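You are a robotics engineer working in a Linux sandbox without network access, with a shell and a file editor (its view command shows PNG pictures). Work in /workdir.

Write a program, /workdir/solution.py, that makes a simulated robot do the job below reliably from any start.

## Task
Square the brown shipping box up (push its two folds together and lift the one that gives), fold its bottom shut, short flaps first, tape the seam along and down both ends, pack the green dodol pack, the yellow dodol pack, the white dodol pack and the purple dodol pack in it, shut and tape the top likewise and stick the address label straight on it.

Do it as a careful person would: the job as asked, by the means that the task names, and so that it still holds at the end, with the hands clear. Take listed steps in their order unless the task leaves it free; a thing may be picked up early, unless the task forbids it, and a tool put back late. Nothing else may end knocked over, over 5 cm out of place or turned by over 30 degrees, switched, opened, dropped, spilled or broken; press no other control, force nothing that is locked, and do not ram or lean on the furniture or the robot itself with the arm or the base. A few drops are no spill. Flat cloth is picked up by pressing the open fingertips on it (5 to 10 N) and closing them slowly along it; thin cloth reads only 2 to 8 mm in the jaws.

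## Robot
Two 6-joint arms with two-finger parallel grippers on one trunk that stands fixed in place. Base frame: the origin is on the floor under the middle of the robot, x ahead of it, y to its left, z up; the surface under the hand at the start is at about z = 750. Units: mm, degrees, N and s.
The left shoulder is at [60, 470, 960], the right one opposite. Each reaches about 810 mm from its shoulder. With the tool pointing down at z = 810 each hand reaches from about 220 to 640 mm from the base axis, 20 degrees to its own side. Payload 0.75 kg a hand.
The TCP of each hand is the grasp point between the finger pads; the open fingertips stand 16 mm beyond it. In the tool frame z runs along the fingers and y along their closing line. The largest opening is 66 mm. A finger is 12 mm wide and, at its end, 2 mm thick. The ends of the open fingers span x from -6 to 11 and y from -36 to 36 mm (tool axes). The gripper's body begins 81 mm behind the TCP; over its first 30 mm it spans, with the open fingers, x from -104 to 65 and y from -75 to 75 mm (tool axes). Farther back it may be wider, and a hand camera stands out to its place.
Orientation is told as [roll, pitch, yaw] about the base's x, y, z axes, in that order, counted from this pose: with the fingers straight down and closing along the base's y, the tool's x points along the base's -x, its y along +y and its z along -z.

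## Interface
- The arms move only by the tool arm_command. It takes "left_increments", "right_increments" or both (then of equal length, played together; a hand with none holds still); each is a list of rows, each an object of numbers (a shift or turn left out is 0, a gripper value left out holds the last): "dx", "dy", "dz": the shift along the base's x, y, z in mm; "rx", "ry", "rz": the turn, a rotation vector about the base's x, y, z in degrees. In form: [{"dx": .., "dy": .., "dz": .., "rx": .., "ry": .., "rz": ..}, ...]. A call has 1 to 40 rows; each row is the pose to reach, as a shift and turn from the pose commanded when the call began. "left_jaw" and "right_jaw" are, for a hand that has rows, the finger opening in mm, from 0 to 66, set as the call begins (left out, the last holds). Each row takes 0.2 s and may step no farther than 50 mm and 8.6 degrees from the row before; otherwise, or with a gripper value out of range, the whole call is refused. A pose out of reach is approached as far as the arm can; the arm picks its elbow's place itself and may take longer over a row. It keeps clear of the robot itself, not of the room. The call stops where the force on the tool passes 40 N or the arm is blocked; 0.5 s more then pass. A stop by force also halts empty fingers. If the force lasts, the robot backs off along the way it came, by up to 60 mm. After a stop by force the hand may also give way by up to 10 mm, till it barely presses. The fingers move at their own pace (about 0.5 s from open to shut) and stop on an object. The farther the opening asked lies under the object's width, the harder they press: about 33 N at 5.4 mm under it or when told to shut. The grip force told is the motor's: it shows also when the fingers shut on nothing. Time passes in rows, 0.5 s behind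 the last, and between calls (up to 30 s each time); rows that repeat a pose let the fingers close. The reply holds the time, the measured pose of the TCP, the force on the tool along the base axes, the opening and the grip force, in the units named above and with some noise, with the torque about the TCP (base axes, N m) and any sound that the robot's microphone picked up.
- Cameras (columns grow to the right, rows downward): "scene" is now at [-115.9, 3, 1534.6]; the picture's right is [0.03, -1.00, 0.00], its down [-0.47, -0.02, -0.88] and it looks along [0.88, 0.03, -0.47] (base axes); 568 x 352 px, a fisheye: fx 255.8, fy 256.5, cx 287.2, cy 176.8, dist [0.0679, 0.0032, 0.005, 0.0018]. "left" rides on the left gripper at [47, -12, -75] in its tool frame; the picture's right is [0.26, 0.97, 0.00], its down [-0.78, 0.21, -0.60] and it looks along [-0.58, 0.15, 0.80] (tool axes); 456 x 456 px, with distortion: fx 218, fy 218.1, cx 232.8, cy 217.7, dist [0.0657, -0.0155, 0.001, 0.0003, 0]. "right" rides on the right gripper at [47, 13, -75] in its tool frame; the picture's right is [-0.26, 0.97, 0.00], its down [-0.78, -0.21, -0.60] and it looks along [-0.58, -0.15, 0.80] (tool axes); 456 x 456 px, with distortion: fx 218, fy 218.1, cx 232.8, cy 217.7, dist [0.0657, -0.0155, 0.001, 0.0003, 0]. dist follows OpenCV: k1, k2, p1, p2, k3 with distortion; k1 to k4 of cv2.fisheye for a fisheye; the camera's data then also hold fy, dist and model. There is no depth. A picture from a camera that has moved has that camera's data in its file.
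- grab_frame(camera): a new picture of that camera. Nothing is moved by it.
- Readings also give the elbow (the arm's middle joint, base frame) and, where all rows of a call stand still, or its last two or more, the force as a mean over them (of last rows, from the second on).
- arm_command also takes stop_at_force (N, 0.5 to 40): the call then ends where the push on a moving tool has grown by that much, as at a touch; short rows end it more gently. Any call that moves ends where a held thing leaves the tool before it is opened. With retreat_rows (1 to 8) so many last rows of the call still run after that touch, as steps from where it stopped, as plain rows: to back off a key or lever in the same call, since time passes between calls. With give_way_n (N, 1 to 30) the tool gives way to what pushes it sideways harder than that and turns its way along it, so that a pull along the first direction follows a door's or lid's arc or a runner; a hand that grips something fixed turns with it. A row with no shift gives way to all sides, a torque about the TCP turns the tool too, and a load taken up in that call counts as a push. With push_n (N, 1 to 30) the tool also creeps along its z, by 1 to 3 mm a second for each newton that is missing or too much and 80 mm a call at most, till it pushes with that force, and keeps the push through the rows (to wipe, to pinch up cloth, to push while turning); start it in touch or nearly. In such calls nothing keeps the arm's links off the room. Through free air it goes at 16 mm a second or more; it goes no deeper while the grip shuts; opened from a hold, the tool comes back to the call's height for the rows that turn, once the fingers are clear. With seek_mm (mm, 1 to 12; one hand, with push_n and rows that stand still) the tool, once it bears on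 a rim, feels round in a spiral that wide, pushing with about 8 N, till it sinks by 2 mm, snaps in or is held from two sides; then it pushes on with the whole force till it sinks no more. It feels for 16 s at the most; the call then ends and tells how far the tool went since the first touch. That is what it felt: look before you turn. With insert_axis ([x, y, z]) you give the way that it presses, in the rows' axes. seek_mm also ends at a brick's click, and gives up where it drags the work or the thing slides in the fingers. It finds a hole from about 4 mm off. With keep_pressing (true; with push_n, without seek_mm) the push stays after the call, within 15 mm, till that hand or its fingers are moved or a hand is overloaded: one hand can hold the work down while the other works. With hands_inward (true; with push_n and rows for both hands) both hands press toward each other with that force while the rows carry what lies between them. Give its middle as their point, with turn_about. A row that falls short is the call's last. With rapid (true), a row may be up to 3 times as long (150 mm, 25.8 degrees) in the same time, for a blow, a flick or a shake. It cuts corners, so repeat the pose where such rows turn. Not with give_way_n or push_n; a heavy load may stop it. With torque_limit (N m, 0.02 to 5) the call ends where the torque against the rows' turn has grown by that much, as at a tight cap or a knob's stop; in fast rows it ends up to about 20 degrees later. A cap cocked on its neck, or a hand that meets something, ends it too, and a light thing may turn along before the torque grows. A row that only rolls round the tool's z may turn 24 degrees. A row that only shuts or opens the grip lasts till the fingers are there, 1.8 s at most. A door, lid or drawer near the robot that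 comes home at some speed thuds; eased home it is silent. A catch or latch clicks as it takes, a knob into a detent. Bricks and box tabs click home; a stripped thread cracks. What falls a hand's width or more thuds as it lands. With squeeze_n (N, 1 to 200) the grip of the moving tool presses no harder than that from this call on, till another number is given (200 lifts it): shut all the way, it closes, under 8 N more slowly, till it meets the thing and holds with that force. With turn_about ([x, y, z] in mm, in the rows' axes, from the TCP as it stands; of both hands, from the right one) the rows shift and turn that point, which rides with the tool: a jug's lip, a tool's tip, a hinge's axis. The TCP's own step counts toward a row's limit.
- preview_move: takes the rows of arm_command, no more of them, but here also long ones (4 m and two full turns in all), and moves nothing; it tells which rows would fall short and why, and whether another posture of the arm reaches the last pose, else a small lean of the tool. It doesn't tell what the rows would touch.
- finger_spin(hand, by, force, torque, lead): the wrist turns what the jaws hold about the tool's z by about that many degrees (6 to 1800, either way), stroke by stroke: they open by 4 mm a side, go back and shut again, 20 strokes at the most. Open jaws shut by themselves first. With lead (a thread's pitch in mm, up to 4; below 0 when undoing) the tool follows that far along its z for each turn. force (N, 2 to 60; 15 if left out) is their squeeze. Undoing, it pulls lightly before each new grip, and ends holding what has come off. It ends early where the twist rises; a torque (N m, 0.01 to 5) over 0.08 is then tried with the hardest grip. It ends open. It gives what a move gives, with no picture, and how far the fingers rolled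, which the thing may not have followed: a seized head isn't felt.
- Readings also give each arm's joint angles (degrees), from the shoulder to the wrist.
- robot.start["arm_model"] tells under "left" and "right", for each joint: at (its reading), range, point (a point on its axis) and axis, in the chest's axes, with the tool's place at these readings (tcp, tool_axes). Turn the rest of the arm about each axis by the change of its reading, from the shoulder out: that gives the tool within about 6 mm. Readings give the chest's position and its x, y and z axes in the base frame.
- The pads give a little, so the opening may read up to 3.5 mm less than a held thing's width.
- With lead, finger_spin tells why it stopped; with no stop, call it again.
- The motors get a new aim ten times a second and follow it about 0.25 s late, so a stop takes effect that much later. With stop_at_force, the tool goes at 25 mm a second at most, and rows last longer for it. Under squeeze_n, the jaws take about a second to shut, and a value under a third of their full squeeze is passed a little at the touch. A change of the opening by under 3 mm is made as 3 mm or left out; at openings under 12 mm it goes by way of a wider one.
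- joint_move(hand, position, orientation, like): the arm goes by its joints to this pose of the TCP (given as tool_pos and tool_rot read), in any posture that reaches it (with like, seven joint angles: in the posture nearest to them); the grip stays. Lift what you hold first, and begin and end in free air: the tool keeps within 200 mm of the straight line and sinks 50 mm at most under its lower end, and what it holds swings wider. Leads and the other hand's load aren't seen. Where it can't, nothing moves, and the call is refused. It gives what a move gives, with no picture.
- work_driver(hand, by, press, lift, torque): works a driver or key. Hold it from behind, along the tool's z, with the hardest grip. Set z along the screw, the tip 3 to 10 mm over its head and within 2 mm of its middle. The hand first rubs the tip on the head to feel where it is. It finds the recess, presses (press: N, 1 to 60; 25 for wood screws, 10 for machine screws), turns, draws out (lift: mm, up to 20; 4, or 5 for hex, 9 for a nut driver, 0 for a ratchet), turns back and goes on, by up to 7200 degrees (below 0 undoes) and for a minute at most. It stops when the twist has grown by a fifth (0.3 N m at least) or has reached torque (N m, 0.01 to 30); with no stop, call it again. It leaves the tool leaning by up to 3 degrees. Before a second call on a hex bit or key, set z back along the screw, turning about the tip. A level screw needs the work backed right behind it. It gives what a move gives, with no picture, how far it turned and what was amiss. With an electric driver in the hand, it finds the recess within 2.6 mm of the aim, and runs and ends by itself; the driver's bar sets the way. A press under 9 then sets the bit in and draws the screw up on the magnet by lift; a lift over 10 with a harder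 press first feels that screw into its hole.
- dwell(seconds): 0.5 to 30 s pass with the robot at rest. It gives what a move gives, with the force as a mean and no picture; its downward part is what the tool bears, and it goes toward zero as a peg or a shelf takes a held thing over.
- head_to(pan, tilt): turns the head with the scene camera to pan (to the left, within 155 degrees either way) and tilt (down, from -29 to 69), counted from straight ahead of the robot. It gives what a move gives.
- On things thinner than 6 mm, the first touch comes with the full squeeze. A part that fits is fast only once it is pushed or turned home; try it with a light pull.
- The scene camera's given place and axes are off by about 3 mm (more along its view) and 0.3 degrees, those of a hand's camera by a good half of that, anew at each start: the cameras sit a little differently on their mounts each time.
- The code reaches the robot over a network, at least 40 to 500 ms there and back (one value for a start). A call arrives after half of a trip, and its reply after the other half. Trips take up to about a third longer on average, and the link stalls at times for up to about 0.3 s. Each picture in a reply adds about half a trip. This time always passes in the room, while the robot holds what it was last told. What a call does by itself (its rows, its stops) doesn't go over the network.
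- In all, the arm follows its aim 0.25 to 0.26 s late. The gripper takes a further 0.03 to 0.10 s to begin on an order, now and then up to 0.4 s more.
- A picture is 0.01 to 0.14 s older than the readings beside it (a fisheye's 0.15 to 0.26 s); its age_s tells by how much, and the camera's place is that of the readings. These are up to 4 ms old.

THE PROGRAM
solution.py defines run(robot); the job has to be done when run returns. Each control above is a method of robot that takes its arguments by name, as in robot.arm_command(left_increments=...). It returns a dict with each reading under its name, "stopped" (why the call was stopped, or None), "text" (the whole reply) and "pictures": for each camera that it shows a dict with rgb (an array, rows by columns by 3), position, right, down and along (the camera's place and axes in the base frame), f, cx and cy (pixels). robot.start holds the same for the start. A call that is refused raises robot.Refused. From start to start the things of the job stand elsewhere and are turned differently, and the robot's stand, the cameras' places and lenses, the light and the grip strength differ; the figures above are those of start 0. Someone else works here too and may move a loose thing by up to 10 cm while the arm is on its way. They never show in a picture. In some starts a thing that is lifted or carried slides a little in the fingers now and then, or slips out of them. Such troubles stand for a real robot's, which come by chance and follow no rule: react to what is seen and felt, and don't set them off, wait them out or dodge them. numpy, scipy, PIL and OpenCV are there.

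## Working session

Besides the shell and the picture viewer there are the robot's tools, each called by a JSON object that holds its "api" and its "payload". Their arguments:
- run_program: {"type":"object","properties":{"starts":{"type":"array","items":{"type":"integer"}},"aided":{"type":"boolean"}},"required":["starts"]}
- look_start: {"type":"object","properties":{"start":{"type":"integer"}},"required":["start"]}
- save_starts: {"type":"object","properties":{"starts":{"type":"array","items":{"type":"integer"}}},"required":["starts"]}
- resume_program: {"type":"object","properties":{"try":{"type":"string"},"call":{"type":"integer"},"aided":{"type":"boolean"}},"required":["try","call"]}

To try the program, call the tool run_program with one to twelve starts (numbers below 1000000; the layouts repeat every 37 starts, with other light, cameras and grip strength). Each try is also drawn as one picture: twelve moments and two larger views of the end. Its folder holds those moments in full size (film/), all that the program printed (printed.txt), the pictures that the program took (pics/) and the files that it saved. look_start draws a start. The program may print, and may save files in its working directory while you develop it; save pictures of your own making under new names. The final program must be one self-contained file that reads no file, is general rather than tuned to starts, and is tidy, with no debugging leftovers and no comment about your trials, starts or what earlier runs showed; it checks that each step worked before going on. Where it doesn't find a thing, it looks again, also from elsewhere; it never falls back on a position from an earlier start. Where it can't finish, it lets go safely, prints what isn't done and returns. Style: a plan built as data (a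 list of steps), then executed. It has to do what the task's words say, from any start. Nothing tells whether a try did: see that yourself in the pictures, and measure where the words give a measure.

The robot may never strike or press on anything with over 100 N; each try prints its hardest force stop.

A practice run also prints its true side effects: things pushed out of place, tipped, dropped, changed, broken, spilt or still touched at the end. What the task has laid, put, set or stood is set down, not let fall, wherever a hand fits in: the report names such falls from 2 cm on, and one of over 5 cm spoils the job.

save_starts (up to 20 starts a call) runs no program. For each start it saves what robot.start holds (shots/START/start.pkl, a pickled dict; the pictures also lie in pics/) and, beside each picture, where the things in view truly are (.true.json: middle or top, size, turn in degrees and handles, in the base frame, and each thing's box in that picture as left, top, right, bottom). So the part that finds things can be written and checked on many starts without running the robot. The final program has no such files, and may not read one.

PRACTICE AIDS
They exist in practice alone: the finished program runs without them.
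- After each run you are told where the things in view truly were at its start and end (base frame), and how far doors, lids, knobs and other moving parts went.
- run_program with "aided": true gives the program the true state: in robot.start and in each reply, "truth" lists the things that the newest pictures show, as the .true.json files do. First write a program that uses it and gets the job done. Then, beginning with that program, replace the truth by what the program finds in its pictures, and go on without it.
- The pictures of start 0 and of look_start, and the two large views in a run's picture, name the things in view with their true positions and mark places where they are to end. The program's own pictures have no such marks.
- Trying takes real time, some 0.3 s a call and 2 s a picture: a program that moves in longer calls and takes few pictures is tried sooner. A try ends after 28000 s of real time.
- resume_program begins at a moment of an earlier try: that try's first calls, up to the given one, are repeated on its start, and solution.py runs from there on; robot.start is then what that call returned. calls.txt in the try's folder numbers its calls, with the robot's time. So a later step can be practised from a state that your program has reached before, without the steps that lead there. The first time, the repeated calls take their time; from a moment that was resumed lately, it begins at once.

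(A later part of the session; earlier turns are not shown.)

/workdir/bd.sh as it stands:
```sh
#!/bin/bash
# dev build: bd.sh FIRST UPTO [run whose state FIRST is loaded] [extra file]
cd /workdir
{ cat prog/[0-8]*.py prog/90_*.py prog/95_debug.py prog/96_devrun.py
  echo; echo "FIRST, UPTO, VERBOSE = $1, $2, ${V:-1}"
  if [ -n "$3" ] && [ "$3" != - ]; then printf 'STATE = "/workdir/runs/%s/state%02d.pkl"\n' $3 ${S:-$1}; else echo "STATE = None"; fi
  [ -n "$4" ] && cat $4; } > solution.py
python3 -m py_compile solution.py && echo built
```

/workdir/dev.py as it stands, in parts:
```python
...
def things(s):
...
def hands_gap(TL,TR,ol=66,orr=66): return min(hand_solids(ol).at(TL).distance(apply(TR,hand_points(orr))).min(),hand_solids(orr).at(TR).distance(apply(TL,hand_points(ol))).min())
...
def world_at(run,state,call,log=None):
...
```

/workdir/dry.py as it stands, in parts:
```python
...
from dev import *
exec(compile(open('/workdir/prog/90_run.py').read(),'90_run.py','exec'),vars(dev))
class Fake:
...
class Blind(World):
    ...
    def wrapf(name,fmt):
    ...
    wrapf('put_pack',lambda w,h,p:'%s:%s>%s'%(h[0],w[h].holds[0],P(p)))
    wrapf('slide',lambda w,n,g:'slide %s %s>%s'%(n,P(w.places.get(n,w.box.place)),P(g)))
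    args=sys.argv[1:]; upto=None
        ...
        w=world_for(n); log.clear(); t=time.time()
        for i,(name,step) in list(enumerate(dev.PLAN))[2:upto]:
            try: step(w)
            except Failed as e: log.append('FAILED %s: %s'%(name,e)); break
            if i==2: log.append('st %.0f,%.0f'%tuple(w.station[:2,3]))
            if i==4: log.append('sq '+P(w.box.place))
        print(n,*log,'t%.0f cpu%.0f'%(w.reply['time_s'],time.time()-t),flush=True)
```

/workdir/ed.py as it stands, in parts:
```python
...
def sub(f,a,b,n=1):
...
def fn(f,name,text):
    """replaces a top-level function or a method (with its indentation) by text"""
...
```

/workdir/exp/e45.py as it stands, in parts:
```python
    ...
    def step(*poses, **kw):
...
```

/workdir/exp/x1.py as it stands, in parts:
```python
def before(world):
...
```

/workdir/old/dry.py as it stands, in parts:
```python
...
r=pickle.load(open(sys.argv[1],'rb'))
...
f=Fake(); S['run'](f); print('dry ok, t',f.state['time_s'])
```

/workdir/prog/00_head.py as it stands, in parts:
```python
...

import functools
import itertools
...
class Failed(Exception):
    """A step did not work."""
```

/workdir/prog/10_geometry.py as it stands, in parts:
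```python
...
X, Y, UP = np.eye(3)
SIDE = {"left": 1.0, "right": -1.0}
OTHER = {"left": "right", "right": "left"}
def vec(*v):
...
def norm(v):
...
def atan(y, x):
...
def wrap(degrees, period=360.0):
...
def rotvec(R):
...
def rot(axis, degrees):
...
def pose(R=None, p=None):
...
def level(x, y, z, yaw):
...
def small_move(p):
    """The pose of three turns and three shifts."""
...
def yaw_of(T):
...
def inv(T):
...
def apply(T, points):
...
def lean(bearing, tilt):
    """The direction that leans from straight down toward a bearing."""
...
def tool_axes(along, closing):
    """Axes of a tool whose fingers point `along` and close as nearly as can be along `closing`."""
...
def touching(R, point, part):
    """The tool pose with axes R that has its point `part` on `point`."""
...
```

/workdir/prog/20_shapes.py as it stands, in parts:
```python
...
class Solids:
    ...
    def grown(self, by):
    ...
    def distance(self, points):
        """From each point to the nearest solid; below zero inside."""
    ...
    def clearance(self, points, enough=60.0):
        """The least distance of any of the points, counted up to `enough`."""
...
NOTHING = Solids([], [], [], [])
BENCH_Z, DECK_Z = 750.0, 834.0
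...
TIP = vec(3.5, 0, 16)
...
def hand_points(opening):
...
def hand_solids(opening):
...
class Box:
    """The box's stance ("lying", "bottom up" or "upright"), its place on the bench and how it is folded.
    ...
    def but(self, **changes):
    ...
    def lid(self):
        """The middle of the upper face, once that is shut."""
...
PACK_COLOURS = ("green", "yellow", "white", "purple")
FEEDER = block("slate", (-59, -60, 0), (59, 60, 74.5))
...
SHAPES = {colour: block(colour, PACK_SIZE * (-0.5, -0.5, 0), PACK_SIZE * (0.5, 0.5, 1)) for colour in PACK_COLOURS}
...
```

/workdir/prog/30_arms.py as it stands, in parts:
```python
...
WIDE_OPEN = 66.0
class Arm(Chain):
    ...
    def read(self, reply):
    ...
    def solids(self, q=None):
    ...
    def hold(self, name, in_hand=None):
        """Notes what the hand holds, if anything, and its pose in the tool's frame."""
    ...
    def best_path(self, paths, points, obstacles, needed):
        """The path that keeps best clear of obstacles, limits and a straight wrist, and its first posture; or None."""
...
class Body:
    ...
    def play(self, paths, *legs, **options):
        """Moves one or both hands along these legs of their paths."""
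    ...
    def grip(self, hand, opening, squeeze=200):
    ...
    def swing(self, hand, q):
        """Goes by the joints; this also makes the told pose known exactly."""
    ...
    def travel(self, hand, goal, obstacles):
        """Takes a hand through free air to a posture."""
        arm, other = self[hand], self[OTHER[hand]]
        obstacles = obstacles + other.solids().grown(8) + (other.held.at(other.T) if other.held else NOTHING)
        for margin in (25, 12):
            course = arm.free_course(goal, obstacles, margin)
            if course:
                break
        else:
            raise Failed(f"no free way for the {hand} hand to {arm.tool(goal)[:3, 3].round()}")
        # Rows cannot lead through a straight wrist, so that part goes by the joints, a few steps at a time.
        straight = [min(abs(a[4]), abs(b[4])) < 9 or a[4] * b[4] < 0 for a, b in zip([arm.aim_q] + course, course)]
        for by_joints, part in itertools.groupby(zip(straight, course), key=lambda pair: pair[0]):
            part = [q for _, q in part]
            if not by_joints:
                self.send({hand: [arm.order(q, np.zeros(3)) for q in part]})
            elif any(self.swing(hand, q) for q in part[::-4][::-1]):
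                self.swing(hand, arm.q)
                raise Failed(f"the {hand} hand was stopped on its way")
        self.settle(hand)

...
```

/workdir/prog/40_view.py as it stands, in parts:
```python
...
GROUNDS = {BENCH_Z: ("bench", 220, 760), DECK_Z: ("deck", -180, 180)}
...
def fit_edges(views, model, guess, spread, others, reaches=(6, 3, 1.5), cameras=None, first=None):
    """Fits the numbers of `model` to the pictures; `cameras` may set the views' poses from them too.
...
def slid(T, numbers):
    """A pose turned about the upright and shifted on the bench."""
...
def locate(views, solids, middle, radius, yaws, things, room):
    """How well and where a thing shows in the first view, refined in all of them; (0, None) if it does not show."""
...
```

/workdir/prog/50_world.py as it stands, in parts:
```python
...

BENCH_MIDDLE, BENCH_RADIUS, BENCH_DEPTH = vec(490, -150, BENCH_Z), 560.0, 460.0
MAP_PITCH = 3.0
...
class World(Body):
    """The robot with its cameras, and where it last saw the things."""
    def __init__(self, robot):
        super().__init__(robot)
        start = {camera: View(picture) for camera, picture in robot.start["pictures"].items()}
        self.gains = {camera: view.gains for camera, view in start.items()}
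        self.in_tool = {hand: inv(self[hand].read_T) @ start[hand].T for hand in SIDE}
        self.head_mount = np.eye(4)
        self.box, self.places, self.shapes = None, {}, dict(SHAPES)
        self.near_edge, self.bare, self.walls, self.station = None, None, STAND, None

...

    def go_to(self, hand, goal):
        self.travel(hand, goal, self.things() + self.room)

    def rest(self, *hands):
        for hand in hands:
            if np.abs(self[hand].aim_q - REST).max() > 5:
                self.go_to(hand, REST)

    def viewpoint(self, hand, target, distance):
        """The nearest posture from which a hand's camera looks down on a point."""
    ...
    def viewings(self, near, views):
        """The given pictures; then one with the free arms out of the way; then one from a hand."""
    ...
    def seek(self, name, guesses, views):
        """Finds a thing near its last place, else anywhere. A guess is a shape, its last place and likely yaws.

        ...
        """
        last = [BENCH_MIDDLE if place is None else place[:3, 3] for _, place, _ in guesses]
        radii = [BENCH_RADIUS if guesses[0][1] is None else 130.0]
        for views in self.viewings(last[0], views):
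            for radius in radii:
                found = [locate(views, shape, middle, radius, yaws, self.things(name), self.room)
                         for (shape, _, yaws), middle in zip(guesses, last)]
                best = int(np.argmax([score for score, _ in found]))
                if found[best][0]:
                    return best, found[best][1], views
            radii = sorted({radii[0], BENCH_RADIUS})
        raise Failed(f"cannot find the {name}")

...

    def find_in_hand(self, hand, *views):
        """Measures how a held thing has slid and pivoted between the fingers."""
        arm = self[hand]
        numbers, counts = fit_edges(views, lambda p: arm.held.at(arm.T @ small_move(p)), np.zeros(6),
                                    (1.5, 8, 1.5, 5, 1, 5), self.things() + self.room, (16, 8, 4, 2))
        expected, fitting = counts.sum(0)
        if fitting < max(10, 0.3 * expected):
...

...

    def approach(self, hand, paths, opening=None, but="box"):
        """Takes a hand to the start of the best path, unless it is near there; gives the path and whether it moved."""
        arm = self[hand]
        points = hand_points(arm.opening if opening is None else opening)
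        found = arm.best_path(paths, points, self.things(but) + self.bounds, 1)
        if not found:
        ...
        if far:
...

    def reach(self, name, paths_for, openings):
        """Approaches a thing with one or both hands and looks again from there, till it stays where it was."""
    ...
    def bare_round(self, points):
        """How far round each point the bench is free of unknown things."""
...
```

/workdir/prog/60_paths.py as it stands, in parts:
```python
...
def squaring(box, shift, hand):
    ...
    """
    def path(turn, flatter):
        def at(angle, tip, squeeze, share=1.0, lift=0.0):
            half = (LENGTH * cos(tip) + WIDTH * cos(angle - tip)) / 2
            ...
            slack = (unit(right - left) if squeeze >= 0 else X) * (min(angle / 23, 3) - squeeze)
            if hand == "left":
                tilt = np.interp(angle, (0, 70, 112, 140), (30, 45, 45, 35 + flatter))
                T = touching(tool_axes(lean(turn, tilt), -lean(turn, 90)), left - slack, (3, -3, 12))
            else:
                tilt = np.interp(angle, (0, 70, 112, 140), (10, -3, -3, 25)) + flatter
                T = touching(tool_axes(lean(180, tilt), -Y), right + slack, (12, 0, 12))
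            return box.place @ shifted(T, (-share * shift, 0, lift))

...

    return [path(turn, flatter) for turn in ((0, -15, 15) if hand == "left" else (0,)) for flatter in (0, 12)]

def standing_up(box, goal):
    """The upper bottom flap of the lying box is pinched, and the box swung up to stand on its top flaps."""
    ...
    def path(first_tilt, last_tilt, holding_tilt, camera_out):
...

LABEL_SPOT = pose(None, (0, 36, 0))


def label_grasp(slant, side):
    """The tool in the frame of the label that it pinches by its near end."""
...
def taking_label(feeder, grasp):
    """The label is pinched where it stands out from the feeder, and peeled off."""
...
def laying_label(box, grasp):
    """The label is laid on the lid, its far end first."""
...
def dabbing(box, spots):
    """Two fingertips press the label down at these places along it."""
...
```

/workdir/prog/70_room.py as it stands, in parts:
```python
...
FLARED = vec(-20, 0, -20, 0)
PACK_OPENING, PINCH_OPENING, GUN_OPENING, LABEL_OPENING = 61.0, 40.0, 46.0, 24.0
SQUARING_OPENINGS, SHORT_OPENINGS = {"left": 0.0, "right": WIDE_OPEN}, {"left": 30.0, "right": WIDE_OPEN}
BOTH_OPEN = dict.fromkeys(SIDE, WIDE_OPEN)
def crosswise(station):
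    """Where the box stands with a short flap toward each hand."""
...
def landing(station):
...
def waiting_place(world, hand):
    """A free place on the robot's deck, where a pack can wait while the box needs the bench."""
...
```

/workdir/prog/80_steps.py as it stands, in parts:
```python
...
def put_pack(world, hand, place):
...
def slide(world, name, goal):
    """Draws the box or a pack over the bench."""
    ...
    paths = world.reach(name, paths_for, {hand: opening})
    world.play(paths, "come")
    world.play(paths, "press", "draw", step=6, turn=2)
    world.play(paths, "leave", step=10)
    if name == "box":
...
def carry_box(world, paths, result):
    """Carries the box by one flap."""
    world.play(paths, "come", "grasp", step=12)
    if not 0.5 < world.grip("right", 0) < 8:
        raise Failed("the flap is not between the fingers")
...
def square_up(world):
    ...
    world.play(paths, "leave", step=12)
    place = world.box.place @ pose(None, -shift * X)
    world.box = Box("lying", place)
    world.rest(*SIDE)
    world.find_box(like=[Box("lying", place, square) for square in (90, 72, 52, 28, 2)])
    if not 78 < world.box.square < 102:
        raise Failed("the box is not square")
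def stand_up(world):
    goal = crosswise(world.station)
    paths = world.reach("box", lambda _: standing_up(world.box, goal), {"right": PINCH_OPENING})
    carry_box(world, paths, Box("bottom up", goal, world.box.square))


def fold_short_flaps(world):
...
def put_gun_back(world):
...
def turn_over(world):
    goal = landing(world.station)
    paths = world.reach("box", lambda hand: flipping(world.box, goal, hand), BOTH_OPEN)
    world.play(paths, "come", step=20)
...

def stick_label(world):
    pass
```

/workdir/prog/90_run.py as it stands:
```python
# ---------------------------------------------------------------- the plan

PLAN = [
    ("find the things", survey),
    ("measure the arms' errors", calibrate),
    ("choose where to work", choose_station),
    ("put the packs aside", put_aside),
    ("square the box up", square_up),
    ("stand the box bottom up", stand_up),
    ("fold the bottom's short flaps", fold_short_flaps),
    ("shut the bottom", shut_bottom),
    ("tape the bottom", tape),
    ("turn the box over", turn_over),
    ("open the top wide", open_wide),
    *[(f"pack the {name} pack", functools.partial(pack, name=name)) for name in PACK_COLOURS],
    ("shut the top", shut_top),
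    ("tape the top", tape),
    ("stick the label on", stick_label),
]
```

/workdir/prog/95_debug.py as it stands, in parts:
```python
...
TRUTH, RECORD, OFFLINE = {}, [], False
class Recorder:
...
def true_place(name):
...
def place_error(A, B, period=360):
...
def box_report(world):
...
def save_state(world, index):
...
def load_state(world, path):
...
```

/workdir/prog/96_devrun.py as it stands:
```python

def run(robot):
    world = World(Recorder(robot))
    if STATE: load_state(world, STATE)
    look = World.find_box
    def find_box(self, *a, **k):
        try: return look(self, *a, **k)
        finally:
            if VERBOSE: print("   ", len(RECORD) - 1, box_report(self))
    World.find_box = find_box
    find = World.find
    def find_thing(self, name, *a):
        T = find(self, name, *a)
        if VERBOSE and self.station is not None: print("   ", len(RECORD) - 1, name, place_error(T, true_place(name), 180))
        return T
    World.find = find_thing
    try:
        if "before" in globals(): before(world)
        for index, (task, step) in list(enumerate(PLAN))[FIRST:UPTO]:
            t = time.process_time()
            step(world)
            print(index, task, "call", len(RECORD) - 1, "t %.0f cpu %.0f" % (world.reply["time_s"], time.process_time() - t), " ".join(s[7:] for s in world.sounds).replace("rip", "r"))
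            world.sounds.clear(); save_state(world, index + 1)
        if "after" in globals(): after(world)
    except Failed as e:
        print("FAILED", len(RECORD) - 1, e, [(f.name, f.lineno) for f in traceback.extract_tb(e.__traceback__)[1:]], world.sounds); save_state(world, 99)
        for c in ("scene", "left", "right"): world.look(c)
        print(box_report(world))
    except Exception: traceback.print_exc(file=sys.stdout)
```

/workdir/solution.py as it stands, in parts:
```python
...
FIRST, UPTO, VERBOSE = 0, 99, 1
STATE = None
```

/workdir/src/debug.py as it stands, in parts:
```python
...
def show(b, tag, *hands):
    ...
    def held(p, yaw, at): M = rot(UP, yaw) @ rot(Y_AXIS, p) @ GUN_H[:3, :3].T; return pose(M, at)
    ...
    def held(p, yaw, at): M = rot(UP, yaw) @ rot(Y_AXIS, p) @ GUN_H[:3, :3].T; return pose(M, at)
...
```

```bash
cd /workdir; python3 - <<'E'
from dev import *
w=world_at('060_start26',3,63)
L,R=w['left'],w['right']
print('true',hands_gap(L.T,R.T,62,66),'read',hands_gap(L.read_T,R.read_T,62,66))
pts=apply(R.read_T,hand_points(66)); d=L.solids(L.read_q).distance(pts); print(d.min(),hand_points(66)[d.argmin()], apply(inv(L.read_T),pts[d.argmin()]))
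pts=apply(L.read_T,hand_points(62)); d=R.solids(R.read_q).distance(pts); print(d.min(),hand_points(62)[d.argmin()], apply(inv(R.read_T),pts[d.argmin()]))
E
grep -l "meet the other" runs/*/printed.txt; grep -h "gap" runs/05[0-7]*/printed.txt | cut -c1-150 | head -20
```

```text
true -7.115190208032272 read -6.472862275738393
-1.3483501277053804 [-30.  75. -75.] [  23.5  -20.  -211.7]
-6.952579577090942 [  35.  -35. -215.] [-19.1  60.5 -81.5]
l [-1.4  0.3  0.3] r [-0.1  0.3 -0.4] gap 173
l [-0.1  0.7 -1.3] r [ 0.2 -0.1  0.4] gap 35
l [-1.1 -1.  -2.2] r [ 0.7 -1.7 -5.4] gap 25
l [ 1.   0.7 -0.6] r [-0.3 -1.7 -4.9] gap 93
l [-8.4 -4.  -4.5] r [-1.4 -1.8 -2.8] gap 26
l [ -0.1   4.9 -11.9] r [-1.4 -1.7 -2.4] gap 24
l [  0.6   4.6 -12.2] r [-0.4 -0.9  0.6] gap 109
l [ 10.9  11.5 -12.1] r [ 0.2 -0.2  0.2] gap 94
l [ 29.   25.1 -12. ] r [-0.2  0.1  0.8] gap 42
l [-0.3  0.3  0.5] r [-2.2  2.  12.7] gap 118
l [2.3 1.4 0.3] r [11.8  6.1 44.5] gap 97
l [-1.7 -0.5 -0.9] r [ 0.3  0.7 -0.1] gap 175
l [1.8 0.2 2.4] r [ 0.5 -0.8  0.8] gap 39
l [ 1.1 -1.3  1.4] r [ 0.8 -2.9 -6. ] gap 29
l [ 1.   0.7 -1.3] r [-0.4 -2.3 -5.3] gap 97
l [ 0.3  1.8 -0.8] r [-0.4 -2.4 -2. ] gap 97
l [ 0.4 -0.5 -0.2] r [ 2.9 -3.  -1.8] gap 53
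l [-4.4 -2.9 -3.6] r [ 2.4 -3.9 -2. ] gap 36
l [-9.9 -8.4  1.6] r [ 2.1 -3.7 -2.1] gap 21
l [-4.1 -3.  -3.4] r [ 2.1 -3.6 -2.1] gap 30
```

```bash
cd /workdir; python3 - <<'E'
from ed import *
sub('60','''    def path(turn, flatter):
        def at(angle, tip, squeeze''','''    def path(turn, flatter, camera_in):
        def at(angle, tip, squeeze''')
sub('60','''                tilt = np.interp(angle, (0, 70, 112, 140), (10, -3, -3, 25)) + flatter
                T = touching(tool_axes(lean(180, tilt), -Y), right + slack, (12, 0, 12))
''','''                tilt = np.interp(angle, (0, 70, 112, 140), (12, -3, -3, 25)) + flatter + 6 * (not camera_in)
                T = touching(tool_axes(lean(180, tilt), Y if camera_in else -Y), right + slack,
                             (14.5 if camera_in else -9, 0, 5))
''')
sub('60','''    return [path(turn, flatter) for turn in ((0, -15, 15) if hand == "left" else (0,)) for flatter in (0, 12)]''',
'''    if hand == "left":
        return [path(turn, flatter, True) for turn in (0, -15, 15) for flatter in (0, 12)]
    return [path(0, flatter, camera_in) for camera_in in (True, False) for flatter in (0, 12)]''')
sub('30','''        obstacles = obstacles + other.solids().grown(8) + (other.held.at(other.T) if other.held else NOTHING)
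''','''        if arm.clearance([goal], arm.points(), other.solids()) < 3:
            raise Failed("the hands are in each other's way")
        obstacles = obstacles + other.solids().grown(8) + (other.held.at(other.T) if other.held else NOTHING)
''')
sub('50','''    def approach(self, hand, paths, opening=None, but="box"):''','''    def approach(self, hand, paths, opening=None, but="box", also=NOTHING):''')
sub('50','self.things(but) + self.bounds, 1)','self.things(but) + self.bounds + also, 1)')
sub('50','''        last = [BENCH_MIDDLE if place is None else place[:3, 3] for _, place, _ in guesses]
        radii = [BENCH_RADIUS if guesses[0][1] is None else 130.0]
        for views in self.viewings(last[0], views):
            for radius in radii:
                found = [locate(views, shape, middle, radius, yaws, self.things(name), self.room)
                         for (shape, _, yaws), middle in zip(guesses, last)]
                best = int(np.argmax([score for score, _ in found]))
                if found[best][0]:
                    return best, found[best][1], views
            radii = sorted({radii[0], BENCH_RADIUS})
''','''        last = guesses[0][1]
        anywhere = [WHOLE_BENCH] + [WHOLE_DECK] * (name in PACK_COLOURS)
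        areas = anywhere if last is None else [None]
        for views in self.viewings(WHOLE_BENCH[0] if last is None else last[:3, 3], views):
            for area in areas:
                found = [locate(views, shape, *(area or (place[:3, 3], 130.0)), yaws, self.things(name), self.room)
                         for shape, place, yaws in guesses]
                best = int(np.argmax([score for score, _ in found]))
                if found[best][0]:
                    return best, found[best][1], views
            areas = [None] * (last is not None) + anywhere
''')
sub('50','''BENCH_MIDDLE, BENCH_RADIUS, BENCH_DEPTH = vec(490, -150, BENCH_Z), 560.0, 460.0''','''WHOLE_BENCH, WHOLE_DECK, BENCH_DEPTH = (vec(490, -150, BENCH_Z), 560.0), (vec(0, 0, DECK_Z), 360.0), 460.0''')
sub('50','''        self.box, self.places, self.shapes = None, {}, dict(SHAPES)
''','''        self.box, self.box_may_be, self.places, self.shapes = None, [], {}, dict(SHAPES)
''')
sub('50','''    def find_in_hand(self, hand, *views):
        """Measures how a held thing has slid and pivoted between the fingers."""
        arm = self[hand]
        numbers, counts = fit_edges(views, lambda p: arm.held.at(arm.T @ small_move(p)), np.zeros(6),
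                                    (1.5, 8, 1.5, 5, 1, 5), self.things()''','''    def find_in_hand(self, hand, *views):
        """Measures how a held thing has slid and pivoted between the fingers."""
        arm = self[hand]
        numbers, counts = fit_edges(views, lambda p: arm.held.at(arm.T @ small_move(p)), np.zeros(6),
                                    (1.5, 8, 1.5, 5, 1, 5), self.things()''')
fn('80','stick_label','''
def stick_label(world):
    world.rest(*SIDE)
    view = world.look("scene")
    world.find_box(view)
    world.find("feeder", view)
    place, hand, grasp = plan_labelling(world)
    if place is not world.box.place:
        slide(world, "box", place)
        place, hand, grasp = plan_labelling(world)
    arm, helper = world[hand], OTHER[hand]

    paths = world.reach("feeder", lambda _: [taking_label(world.places["feeder"], grasp)], {hand: LABEL_OPENING})
    world.play(paths, "come", "grasp", step=8)
    world.grip(hand, 0)
    arm.hold("label", inv(grasp) @ LABEL_DROOP)
    world.shapes["feeder"] = FEEDER
    world.play(paths, "peel", step=5, turn=3)

    world.approach(hand, [laying_label(world.box, grasp)])
    world.go_to(helper, world.viewpoint(helper, apply(arm.T, TIP + 30 * UP), 230))
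    views = world.look("scene"), world.look(helper)
    world.find_box(*views)
    world.find_in_hand(hand, *views)
    laying = {hand: laying_label(world.box, LABEL_DROOP @ inv(arm.in_hand))}
    world.play(laying, "come", step=10)
    world.play(laying, "lay", step=4)
    arm.hold(None)
    pressing = {helper: world.approach(helper, dabbing(world.box, LABEL_DABS), DAB_OPENING, also=arm.solids().grown(6))[0]}
    world.play(pressing, "come", "press", step=5)
    world.play(laying, "ease", jaws={hand: 12}, hold=3)
    world.play(laying, "leave", step=3)
    world.play(laying, "away", step=15)
    world.rest(hand)
    world.play(pressing, "dab", step=6)
    world.play(pressing, "leave", step=15)
    world.go_to(helper, world.viewpoint(helper, world.box.lid[:3, 3], 260))
    world.look(helper)
    world.rest(helper)


def put_down(world, hand):
    """Empties a hand: what it still holds goes back; what it has lost is sought below it."""
    arm, name = world[hand], world[hand].holds
    if name in GRIP_WIDTHS and abs(arm.opening - GRIP_WIDTHS[name]) < 5:
        return put_gun_back(world) if name == "gun" else put_pack(world, hand, waiting_place(world, hand))
    if name in GRIP_WIDTHS:
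        x, y = arm.held.at(arm.T).middles[0, :2]
        world.places[name] = level(x, y, DECK_Z if x < GROUNDS[DECK_Z][2] else BENCH_Z, 0)
    arm.hold(None)
    if arm.opening < WIDE_OPEN - 4:
        world.grip(hand, min(max(arm.opening + 15, PINCH_OPENING), WIDE_OPEN))


def let_go(world):
    """Frees the hands and takes them out of the way."""
    for hand in SIDE:
        world.swing(hand, world[hand].q)
    for hand in sorted(SIDE, key=lambda h: not world[h].holds):
        put_down(world, hand)
        world.rest(hand)


def take_stock(world):
    """After a mishap: looks where the things are and what has become of the box."""
    let_go(world)
    if world.station is not None:
        view = world.look("scene")
        world.find_box(view, like=[world.box] + world.box_may_be)
        for name in list(world.places):
            world.find(name, view)
''')
sub('60','''LABEL_SPOT = pose(None, (0, 36, 0))
''','''LABEL_SPOT, LABEL_DABS = pose(None, (0, 36, 0)), (30, 12, -6, -22, -38, 40)
LABEL_DROOP = pose(None, (-33, 0, 0)) @ pose(rot(Y, 8)) @ pose(None, (33, 0, 0))
''')
sub('70','''PACK_OPENING, PINCH_OPENING, GUN_OPENING, LABEL_OPENING = 61.0, 40.0, 46.0, 24.0
''','''PACK_OPENING, PINCH_OPENING, GUN_OPENING, LABEL_OPENING, DAB_OPENING = 61.0, 40.0, 46.0, 24.0, 36.0
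GRIP_WIDTHS = dict(dict.fromkeys(PACK_COLOURS, 47.5), gun=22.0)
''')
s=open('prog/70_room.py').read()
s+='''def plan_labelling(world):
    """Where the shut box is to stand, which hand is to take the label, and with what grasp."""
    feeder, fixed, points = world.places["feeder"], world.things("box"), hand_points(LABEL_OPENING)
    moves = itertools.product(range(-40, 41, 20), range(-160, 1, 20), (0, -12, 12))
    for move in sorted(moves, key=lambda m: norm(vec(*m) * (1, 1, 2))):
        box = world.box.but(place=slid(world.box.place, move)) if any(move) else world.box
        outline = box.solids().points(40)
        if any(move) and (fixed.clearance(outline) < 30 or world.bare_round(outline).min() <= 0):
            continue
        spare = 10 * any(move)
        for slant, hand, side in itertools.product((0, -20, 20), SIDE, (1, -1)):
            arm, helper, grasp = world[hand], world[OTHER[hand]], label_grasp(slant, side)
            laying = laying_label(box, grasp)
            if (arm.best_path([taking_label(feeder, grasp)], points, box.solids() + world.bounds, 8 + spare)
                    and arm.best_path([laying], points, fixed + world.bounds, 8 + spare)
                    and helper.best_path(dabbing(box, LABEL_DABS[:1]), hand_points(DAB_OPENING),
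                                         fixed + hand_solids(LABEL_OPENING).at(laying["ease"][0]), 12)):
                return box.place, hand, grasp
    raise Failed("neither hand can bring the label onto the box")


'''
open('prog/70_room.py','w').write(s)
sub('80','''    world.box = Box("lying", place)
    world.rest(*SIDE)
    world.find_box(like=[Box("lying", place, square) for square in (90, 72, 52, 28, 2)])
''','''    world.box = Box("lying", place)
    world.rest(*SIDE)
    world.find_box(like=world.box_may_be)
''')
sub('80','''    world.play(paths, "come")
    world.play(paths, "grip", step=5)
''','''    place = world.box.place @ pose(None, -shift * X)
    world.box_may_be = [Box("lying", place, square) for square in (90, 72, 52, 28, 2)]
    world.play(paths, "come")
    world.play(paths, "grip", step=5)
''')
sub('80','''    place = world.box.place @ pose(None, -shift * X)
    world.box = Box("lying", place)
''','''    world.box = Box("lying", place)
''')
sub('80','''    """Carries the box by one flap."""
''','''    """Carries the box by one flap."""
    world.box_may_be = [world.box, result]
''')
sub('80','''    goal = crosswise(world.station)
    paths = world.reach("box", lambda _: standing_up(world.box, goal), {"right": PINCH_OPENING})
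    carry_box(world, paths, Box("bottom up", goal, world.box.square))
''','''    goal = crosswise(world.station)
    if world.box.stance == "lying":
        paths = world.reach("box", lambda _: standing_up(world.box, goal), {"right": PINCH_OPENING})
        carry_box(world, paths, Box("bottom up", goal, world.box.square))
''')
sub('80','''    goal = landing(world.station)
''','''    if world.box.stance == "upright":
        return
    goal = landing(world.station)
    world.box_may_be = [world.box, Box("upright", goal)]
''')
open('prog/90_run.py','w').write('''# ---------------------------------------------------------------- the plan

# Each step is a task and its actions. A step that goes wrong is begun anew, from what the cameras then show.
PLAN = [
    ("find the things", survey),
    ("measure the arms' errors", calibrate, choose_station),
    ("put the packs aside", put_aside),
    ("square the box up", square_up),
    ("stand the box bottom up", stand_up),
    ("fold the bottom's short flaps", fold_short_flaps),
    ("shut and tape the bottom", shut_bottom, tape),
    ("turn the box over", turn_over),
    ("open the top wide", open_wide),
    *[(f"pack the {name} pack", functools.partial(pack, name=name)) for name in PACK_COLOURS],
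    ("shut and tape the top", shut_top, tape),
    ("stick the label on", stick_label),
]
ATTEMPTS = 5


def carry_out(world, task, actions):
    """Tries a step till it has worked; tells whether it has."""
    world.box_may_be = []
    for attempt in range(ATTEMPTS):
        try:
            if attempt:
                take_stock(world)
            for action in actions:
                action(world)
            return True
        except Failed as trouble:
            print(f"Trying to {task}: {trouble}.")
    return False


def run(robot):
    world = World(robot)
    for number, (task, *actions) in enumerate(PLAN):
        if not carry_out(world, task, actions):
            with contextlib.suppress(Failed):
                let_go(world)
            print("Not done:", "; ".join(task for task, *_ in PLAN[number:]))
            return
    print("The box is packed, taped and labelled.")
''')
sub('00','import functools','import contextlib\nimport functools')
open('prog/96_devrun.py','w').write('''

def run(robot):
    world = World(Recorder(robot))
    if STATE: load_state(world, STATE)
    look = World.find_box
    def find_box(self, *a, **k):
        try: return look(self, *a, **k)
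        finally:
            if VERBOSE: print("   ", len(RECORD) - 1, box_report(self))
    World.find_box = find_box
    find = World.find
    def find_thing(self, name, *a):
        T = find(self, name, *a); P = true_place(name)
        if VERBOSE and self.station is not None and P is not None and (norm(T[:2, 3] - P[:2, 3]) > 7 or abs(wrap(yaw_of(T) - yaw_of(P), 180)) > 3): print("   ", len(RECORD) - 1, name, place_error(T, P, 180))
        return T
    World.find = find_thing
    in_hand = World.find_in_hand
    def find_in_hand(self, hand, *a):
        H = self[hand].in_hand; in_hand(self, hand, *a); D = self[hand].in_hand @ inv(H)
        if VERBOSE: print("   ", len(RECORD) - 1, "in hand", self[hand].holds, rotvec(D[:3, :3]), D[:3, 3])
    World.find_in_hand = find_in_hand
    try:
        if "before" in globals(): before(world)
        for index, (task, *actions) in list(enumerate(PLAN))[FIRST:UPTO]:
            t = time.process_time(); world.box_may_be = []
            for attempt in range(TRIES):
                try:
                    if attempt: take_stock(world)
                    for action in actions: action(world)
                    break
                except Failed as e:
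                    print("FAILED", len(RECORD) - 1, e, [f.name for f in traceback.extract_tb(e.__traceback__)[1:]], " ".join(s[7:] for s in world.sounds).replace("rip", "r")); save_state(world, 80 + index); world.sounds.clear()
                    for c in ("scene", "left", "right"): world.look(c)
                    print("   ", box_report(world))
            else: return
            if VERBOSE or attempt or world.sounds or index % 5 == 4: print(index, task, "call", len(RECORD) - 1, "t %.0f" % world.reply["time_s"], " ".join(s[7:] for s in world.sounds).replace("rip", "r"))
            world.sounds.clear(); save_state(world, index + 1)
        if "after" in globals(): after(world)
    except Exception: traceback.print_exc(file=sys.stdout)
''')
s=open('bd.sh').read().replace('FIRST, UPTO, VERBOSE = $1, $2, ${V:-1}','FIRST, UPTO, VERBOSE, TRIES = $1, $2, ${V:-1}, ${T:-2}'); open('bd.sh','w').write(s)
s=open('dry.py').read()
s=s.replace('''for i,(name,step) in list(enumerate(dev.PLAN))[2:upto]:
            try: step(w)''','''for i,(name,*acts) in list(enumerate(dev.PLAN))[1:upto]:
            try: [a(w) for a in acts if a is not dev.calibrate]''').replace('if i==2: log','if i==1: log').replace('if i==4: log','if i==3: log')
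s=s.replace("    wrapf('slide'","    pl=dev.plan_labelling\n    def pl2(w): r=pl(w); log.append('label %s %.0f %+.0f'%(r[1],atan(r[2][1,2],r[2][0,2]),r[2][2,1])); return r\n    dev.plan_labelling=pl2\n    wrapf('slide'")
open('dry.py','w').write(s)
E
./bd.sh 0 99 -; time python3 dry.py 20 23 26 2 2>&1 | sed 's/l:\([gywp]\)>[^ ]*/\1/g; s/r:\([gywp]\)>[^ ]*/R\1/g'
```

```text
built
20 st 385,-40 g y w p sq 438,-89,-85 FAILED shut and tape the bottom: the hands are in each other's way t268 cpu1
23 st 370,-45 g y w p slide box 472,-350,-113>412,-270,-83 sq 408,-245,-83 FAILED shut and tape the bottom: the hands are in each other's way t316 cpu5
26 st 385,-40 g y p w slide box 440,-177,-90>440,-157,-80 sq 440,-157,-80 FAILED shut and tape the bottom: the hands are in each other's way t297 cpu5
2 st 370,-45 g y w p slide box 440,-277,-90>440,-257,-80 sq 436,-233,-80 FAILED shut and tape the bottom: the hands are in each other's way t296 cpu2
real	0m14.447s
user	0m14.480s
sys	0m0.072s
```

```bash
cd /workdir; python3 - <<'E'
from ed import *
sub('30','''        if arm.clearance([goal], arm.points(), other.solids()) < 3:
            raise Failed("the hands are in each other's way")
''','')
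fn('50','go_to','''
    def go_to(self, hand, goal):
        arm, other = self[hand], self[OTHER[hand]]
        if arm.clearance([goal], arm.points(), other.solids()) < 6:
            if other.push.any() or other.holds:
                raise Failed("the hands are in each other's way")
            self.rest(other.hand)
        self.travel(hand, goal, self.things() + self.room)
''')
E
./bd.sh 0 99 -; time python3 dry.py 20 23 26 2 2>&1 | sed 's/l:\([gywp]\)>[^ ]*/\1/g; s/r:\([gywp]\)>[^ ]*/R\1/g'; (python3 dry.py all > v/dry.txt 2>&1 &)
```

```text
built
20 st 385,-40 g y w p sq 438,-89,-85 label left 0 +1 FAILED stick the label on: the right hand has no room or no reach at the box t973 cpu5
23 st 370,-45 g y w p slide box 472,-350,-113>412,-270,-83 sq 408,-245,-83 FAILED stick the label on: neither hand can bring the label onto the box t961 cpu9
26 st 385,-40 g y p w slide box 440,-177,-90>440,-157,-80 sq 440,-157,-80 label left 0 -1 FAILED stick the label on: the right hand has no room or no reach at the box t997 cpu8
2 st 370,-45 g y w p slide box 440,-277,-90>440,-257,-80 sq 436,-233,-80 label left -20 -1 slide box 370,-45,-26>370,-65,-14 label left -20 -1 FAILED stick the label on: the right hand has no room or no reach at the box t1011 cpu6
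real	0m29.042s
user	0m28.955s
sys	0m0.054s
```

{"api": "run_program", "payload": {"starts": [20,19], "aided": true}}

```text
start 20: the program ran to its end; ended at 501 s after 164 calls; force stops 2, the hardest at 40 N; side effects: order soursop is still touched; order ginger is still touched; order coconut is still touched; order yam is still touched; picture: runs/063_start20/film.png
truly, at the start (base frame, mm): brown shipping box middle [432.0, -9.0, 752.0], turned -85.0 degrees; green dodol pack middle [311.0, 299.0, 768.0], turned 112.0 degrees; brown shipping box inside top [390.0, -13.0, 833.0], turned -85.0 degrees; yellow dodol pack middle [347.0, 173.0, 768.0], turned 86.0 degrees; white dodol pack middle [416.0, 288.0, 768.0], turned -13.0 degrees; purple dodol pack middle [472.0, 182.0, 768.0], turned -49.0 degrees; address label middle [576.0, 194.0, 825.0], turned -87.0 degrees; brown shipping box left bottom flap middle [344.0, 14.0, 758.0], turned to 0.0 degrees (shut 90.0, open 0.0); brown shipping box front bottom flap middle [343.0, -16.0, 752.0], turned to 0.0 degrees (shut 90.0, open 0.0); brown shipping box left wall middle [429.0, 21.0, 758.0], turned to 2.0 degrees (shut 90.0, open 0.0); brown shipping box back bottom flap middle [356.0, -176.0, 761.0], turned to 0.0 degrees (shut 90.0, open 0.0); brown shipping box back wall middle [444.0, -169.0, 761.0], turned to 178.0 degrees (shut 90.0, open 0.0); brown shipping box left top flap middle [514.0, 27.0, 758.0], turned to 0.0 degrees (shut 90.0, open 0.0); brown shipping box front top flap middle [520.0, -2.0, 752.0], turned to 0.0 degrees (shut 90.0, open 0.0); brown shipping box back top flap middle [533.0, -162.0, 761.0], turned to 0.0 degrees (shut 90.0, open 0.0); label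 feeder middle [614.0, 195.0, 787.0], turned -87.0 degrees
truly, at the end (base frame, mm): brown shipping box middle [417.0, 25.0, 752.0], turned -85.0 degrees; green dodol pack middle [59.0, 78.0, 851.0], turned 90.0 degrees; brown shipping box inside top [375.0, 21.0, 833.0], turned -85.0 degrees; yellow dodol pack middle [-41.0, 78.0, 851.0], turned 90.0 degrees; white dodol pack middle [57.0, 208.0, 851.0], turned -90.0 degrees; purple dodol pack middle [-40.0, 208.0, 851.0], turned -90.0 degrees; address label middle [576.0, 194.0, 825.0], turned -87.0 degrees; brown shipping box left wall middle [415.0, 55.0, 758.0], turned to 2.0 degrees (shut 90.0, open 0.0); brown shipping box left top flap middle [499.0, 63.0, 759.0], turned to -0.3 degrees (shut 90.0, open 0.0); brown shipping box left bottom flap middle [330.0, 47.0, 758.0], turned to 0.2 degrees (shut 90.0, open 0.0); brown shipping box back wall middle [432.0, -134.0, 761.0], turned to 178.0 degrees (shut 90.0, open 0.0); brown shipping box front bottom flap middle [329.0, 17.0, 752.0], turned to 0.1 degrees (shut 90.0, open 0.0); brown shipping box back bottom flap middle [344.0, -143.0, 761.0], turned to 0.3 degrees (shut 90.0, open 0.0); brown shipping box back top flap middle [521.0, -126.0, 761.0], turned to 0.4 degrees (shut 90.0, open 0.0); red tape gun middle [496.0, -370.0, 779.0], turned 23.0 degrees; label feeder middle [614.0, 195.0, 787.0], turned -87.0 degrees
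truly, parts that move: brown shipping box left bottom flap turns from 90 (shut) to 0 (open) degrees: 0 at the start, -0.1 to 0.2 on the way, 0.2 at the end; brown shipping box front bottom flap turns from 90 (shut) to 0 (open) degrees: 0 at the start, 0 to 0.5 on the way, 0.1 at the end; brown shipping box left wall turns from 90 (shut) to 0 (open) degrees: 2 at the start, 2 to 2 on the way, 2 at the end; brown shipping box back bottom flap turns from 90 (shut) to 0 (open) degrees: 0 at the start, -0.1 to 0.3 on the way, 0.3 at the end; brown shipping box back wall turns from 90 (shut) to 0 (open) degrees: 178 at the start, 178 to 178 on the way, 178 at the end; brown shipping box left top flap turns from 90 (shut) to 0 (open) degrees: 0 at the start, -0.8 to 0 on the way, -0.3 at the end; brown shipping box front top flap turns from 90 (shut) to 0 (open) degrees: 0 at the start, 0 to 0.7 on the way, 0.3 at the end; brown shipping box back top flap turns from 90 (shut) to 0 (open) degrees: 0 at the start, 0 to 0.4 on the way, 0.4 at the end
0 find the things call 6 t 15 
    7 box l 437 -86 -85 sq 2 [0 0 0 0]
1 measure the arms' errors call 49 t 182 
2 put the packs aside call 97 t 303 
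    100 box l 440 -85 -86 sq 2 [0 0 0 0] TRUE sq 2 [0 0 0 0] err -3.4 2.0 -0.1 yaw -0.2 tilt 0
    105 box l 400 -63 -87 sq 2 [0 0 0 0] TRUE sq 2 [0 0 0 0] err -3.4 0.8 -0.1 yaw -0.4 tilt 0
    108 box l 401 -62 -87 sq 2 [0 0 0 0] TRUE sq 2 [0 0 0 0] err -3.6 1.7 -0.1 yaw -0.4 tilt 0
    114 box l 394 -46 -86 sq 2 [0 0 0 0] TRUE sq 2 [0 0 0 0] err -3.5 1.5 -0.1 yaw -0.2 tilt 0
    117 box l 394 -45 -86 sq 2 [0 0 0 0] TRUE sq 2 [0 0 0 0] err -4.5 1.8 -0.1 yaw -0.1 tilt 0
    122 box l 410 -29 -87 sq 2 [0 0 0 0] TRUE sq 2 [0 0 0 0] err -3.1 1.3 -0.1 yaw -0.2 tilt 0
    128 box l 410 -28 -87 sq 2 [0 0 0 0] TRUE sq 2 [0 0 0 0] err -4.1 1.3 -0.2 yaw -0.2 tilt 0
FAILED 133 a move was stopped: stopped in row 18 (right hand): the force on the tool passed its limit at 40 N (the readings are from after the stop); the commanded pose is now the measured one ['square_up', 'play', 'go', 'send'] 
    box l 410 -28 -87 sq 2 [0 0 0 0] TRUE sq 2 [ 1  0  0 -1] err -18.0 -16.0 -0.1 yaw -1.4 tilt 1
    142 box l 428 -42 -86 sq 2 [0 0 0 0]
    145 box l 428 -41 -86 sq 2 [0 0 0 0] TRUE sq 2 [ 1  0  0 -1] err -4.3 1.7 -0.1 yaw -0.3 tilt 0
    150 box l 407 -22 -86 sq 2 [0 0 0 0]
    156 box l 407 -22 -87 sq 2 [0 0 0 0] TRUE sq 2 [ 1  0  0 -1] err -3.3 1.8 -0.2 yaw -0.5 tilt 1
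FAILED 161 a move was stopped: stopped in row 18 (right hand): the force on the tool passed its limit at 40 N (the readings are from after the stop); the commanded pose is now the measured one ['square_up', 'play', 'go', 'send'] 
    box l 407 -22 -87 sq 2 [0 0 0 0] TRUE sq 2 [0 0 0 0] err -34.1 -15.5 -0.1 yaw -1.8 tilt 2

start 19: the program ran to its end; ended at 521 s after 171 calls; force stops 0; side effects: order soursop is still touched; order ginger is still touched; order coconut is still touched; order yam is still touched; picture: runs/063_start19/film.png
truly, at the start (base frame, mm): brown shipping box middle [448.0, -110.0, 752.0], turned -72.0 degrees; green dodol pack middle [579.0, 98.0, 768.0], turned -106.0 degrees; brown shipping box inside top [408.0, -123.0, 833.0], turned -72.0 degrees; yellow dodol pack middle [356.0, 136.0, 768.0], turned 172.0 degrees; white dodol pack middle [512.0, 193.0, 768.0], turned 3.0 degrees; purple dodol pack middle [493.0, 93.0, 768.0], turned -104.0 degrees; address label middle [669.0, 146.0, 825.0], turned -102.0 degrees; brown shipping box left bottom flap middle [358.0, -108.0, 758.0], turned to 0.0 degrees (shut 90.0, open 0.0); brown shipping box front bottom flap middle [363.0, -138.0, 752.0], turned to 0.0 degrees (shut 90.0, open 0.0); brown shipping box left wall middle [438.0, -81.0, 758.0], turned to 2.0 degrees (shut 90.0, open 0.0); brown shipping box back bottom flap middle [413.0, -290.0, 761.0], turned to 0.0 degrees (shut 90.0, open 0.0); brown shipping box back wall middle [498.0, -262.0, 761.0], turned to 178.0 degrees (shut 90.0, open 0.0); brown shipping box left top flap middle [519.0, -55.0, 758.0], turned to 0.0 degrees (shut 90.0, open 0.0); brown shipping box front top flap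 middle [532.0, -82.0, 752.0], turned to 0.0 degrees (shut 90.0, open 0.0); brown shipping box back top flap middle [582.0, -234.0, 761.0], turned to 0.0 degrees (shut 90.0, open 0.0)
truly, at the end (base frame, mm): brown shipping box middle [306.0, -8.0, 879.0], turned -29.0 degrees; green dodol pack middle [-39.0, 213.0, 851.0], turned -90.0 degrees; brown shipping box inside top [345.0, 64.0, 921.0], turned -29.0 degrees; yellow dodol pack middle [56.0, 81.0, 851.0], turned 90.0 degrees; white dodol pack middle [-42.0, 84.0, 851.0], turned -90.0 degrees; purple dodol pack middle [57.0, 212.0, 851.0], turned -90.0 degrees; address label middle [669.0, 146.0, 825.0], turned -102.0 degrees; brown shipping box right bottom flap middle [467.0, -12.0, 964.0], turned to 7.5 degrees (shut 90.0, open 0.0); brown shipping box right wall middle [470.0, -16.0, 879.0], turned to 62.8 degrees (shut 90.0, open 0.0); brown shipping box front bottom flap middle [304.0, -11.0, 968.0], turned to -4.4 degrees (shut 90.0, open 0.0); brown shipping box right top flap middle [470.0, -17.0, 794.0], turned to -0.7 degrees (shut 90.0, open 0.0); red tape gun middle [512.0, -501.0, 779.0], turned -8.0 degrees; brown shipping box front top flap middle [306.0, -7.0, 790.0], turned to 0.8 degrees (shut 90.0, open 0.0); brown shipping box back bottom flap middle [442.0, 88.0, 968.0], turned to -4.8 degrees (shut 90.0, open 0.0); brown shipping box back wall middle [440.0, 85.0, 879.0], turned to 117.2 degrees (shut 90.0, open 0.0); brown shipping box left bottom flap middle [279.0, 89.0, 964.0], turned to 6.8 degrees (shut 90.0, open 0.0)
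truly, parts that move: brown shipping box left bottom flap turns from 90 (shut) to 0 (open) degrees: 0 at the start, 0 to 7.8 on the way, 6.8 at the end; brown shipping box front bottom flap turns from 90 (shut) to 0 (open) degrees: 0 at the start, -4.6 to 0.3 on the way, -4.4 at the end; brown shipping box left wall turns from 90 (shut) to 0 (open) degrees: 2 at the start, 2 to 135 on the way, 62.8 at the end; brown shipping box back bottom flap turns from 90 (shut) to 0 (open) degrees: 0 at the start, -5.6 to 1.2 on the way, -4.8 at the end; brown shipping box back wall turns from 90 (shut) to 0 (open) degrees: 178 at the start, 45 to 178 on the way, 117.2 at the end; brown shipping box left top flap turns from 90 (shut) to 0 (open) degrees: 0 at the start, 0 to 0 on the way, 0 at the end; brown shipping box front top flap turns from 90 (shut) to 0 (open) degrees: 0 at the start, 0 to 1.2 on the way, 0.8 at the end; brown shipping box back top flap turns from 90 (shut) to 0 (open) degrees: 0 at the start, 0 to 3.1 on the way, 2.3 at the end
0 find the things call 6 t 14 
    7 box l 476 -184 -72 sq 2 [0 0 0 0]
1 measure the arms' errors call 50 t 188 
2 put the packs aside call 109 t 339 
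    112 box l 478 -184 -71 sq 2 [0 0 0 0] TRUE sq 2 [0 0 0 0] err 0.2 5.3 -0.1 yaw 0.3 tilt 0
    117 box l 456 -183 -71 sq 2 [0 0 0 0] TRUE sq 2 [0 0 0 0] err -0.0 3.2 -0.1 yaw -0.1 tilt 0
    123 box l 457 -184 -71 sq 2 [0 0 0 0] TRUE sq 2 [0 0 0 0] err 1.1 2.9 -0.1 yaw -0.1 tilt 0
    133 box l 419 -99 -72 sq 83 [0 0 0 0]
3 square the box up call 133 t 432 
    138 box l 420 -98 -73 sq 83 [0 0 0 0] TRUE sq 83 [0 0 0 0] err -1.0 2.5 -0.1 yaw -0.3 tilt 0
    146 box b 373 -71 -90 sq 97 [0 0 0 0] TRUE sq 83 [0 0 0 0] err -1.5 -0.2 0.0 yaw 0.2 tilt 0
4 stand the box bottom up call 146 t 463 
    154 box b 376 -72 -90 sq 98 [ 1 -1  0 -1] TRUE sq 83 [0 0 0 0] err -0.5 2.6 -0.0 yaw 0.7 tilt 0
FAILED 156 the short flaps do not go down ['fold_short_flaps', 'expect'] 
    box b 376 -72 -90 sq 98 [ 1 -1  0 -1] TRUE sq 39 [ 8 -5  8 -4] err -0.2 -2.9 0.0 yaw -80.4 tilt 0
    168 box b 376 -72 -90 sq 98 [ 1 -1  0 -1] TRUE sq 63 [ 7 -5  8 -4] err 110.5 1.9 0.0 yaw -60.8 tilt 0
FAILED 168 cannot find the box ['take_stock', 'find_box', 'find_box', 'seek'] 
    box b 376 -72 -90 sq 98 [ 1 -1  0 -1] TRUE sq 63 [ 7 -5  8 -4] err 110.5 1.9 0.0 yaw -60.8 tilt 0
```

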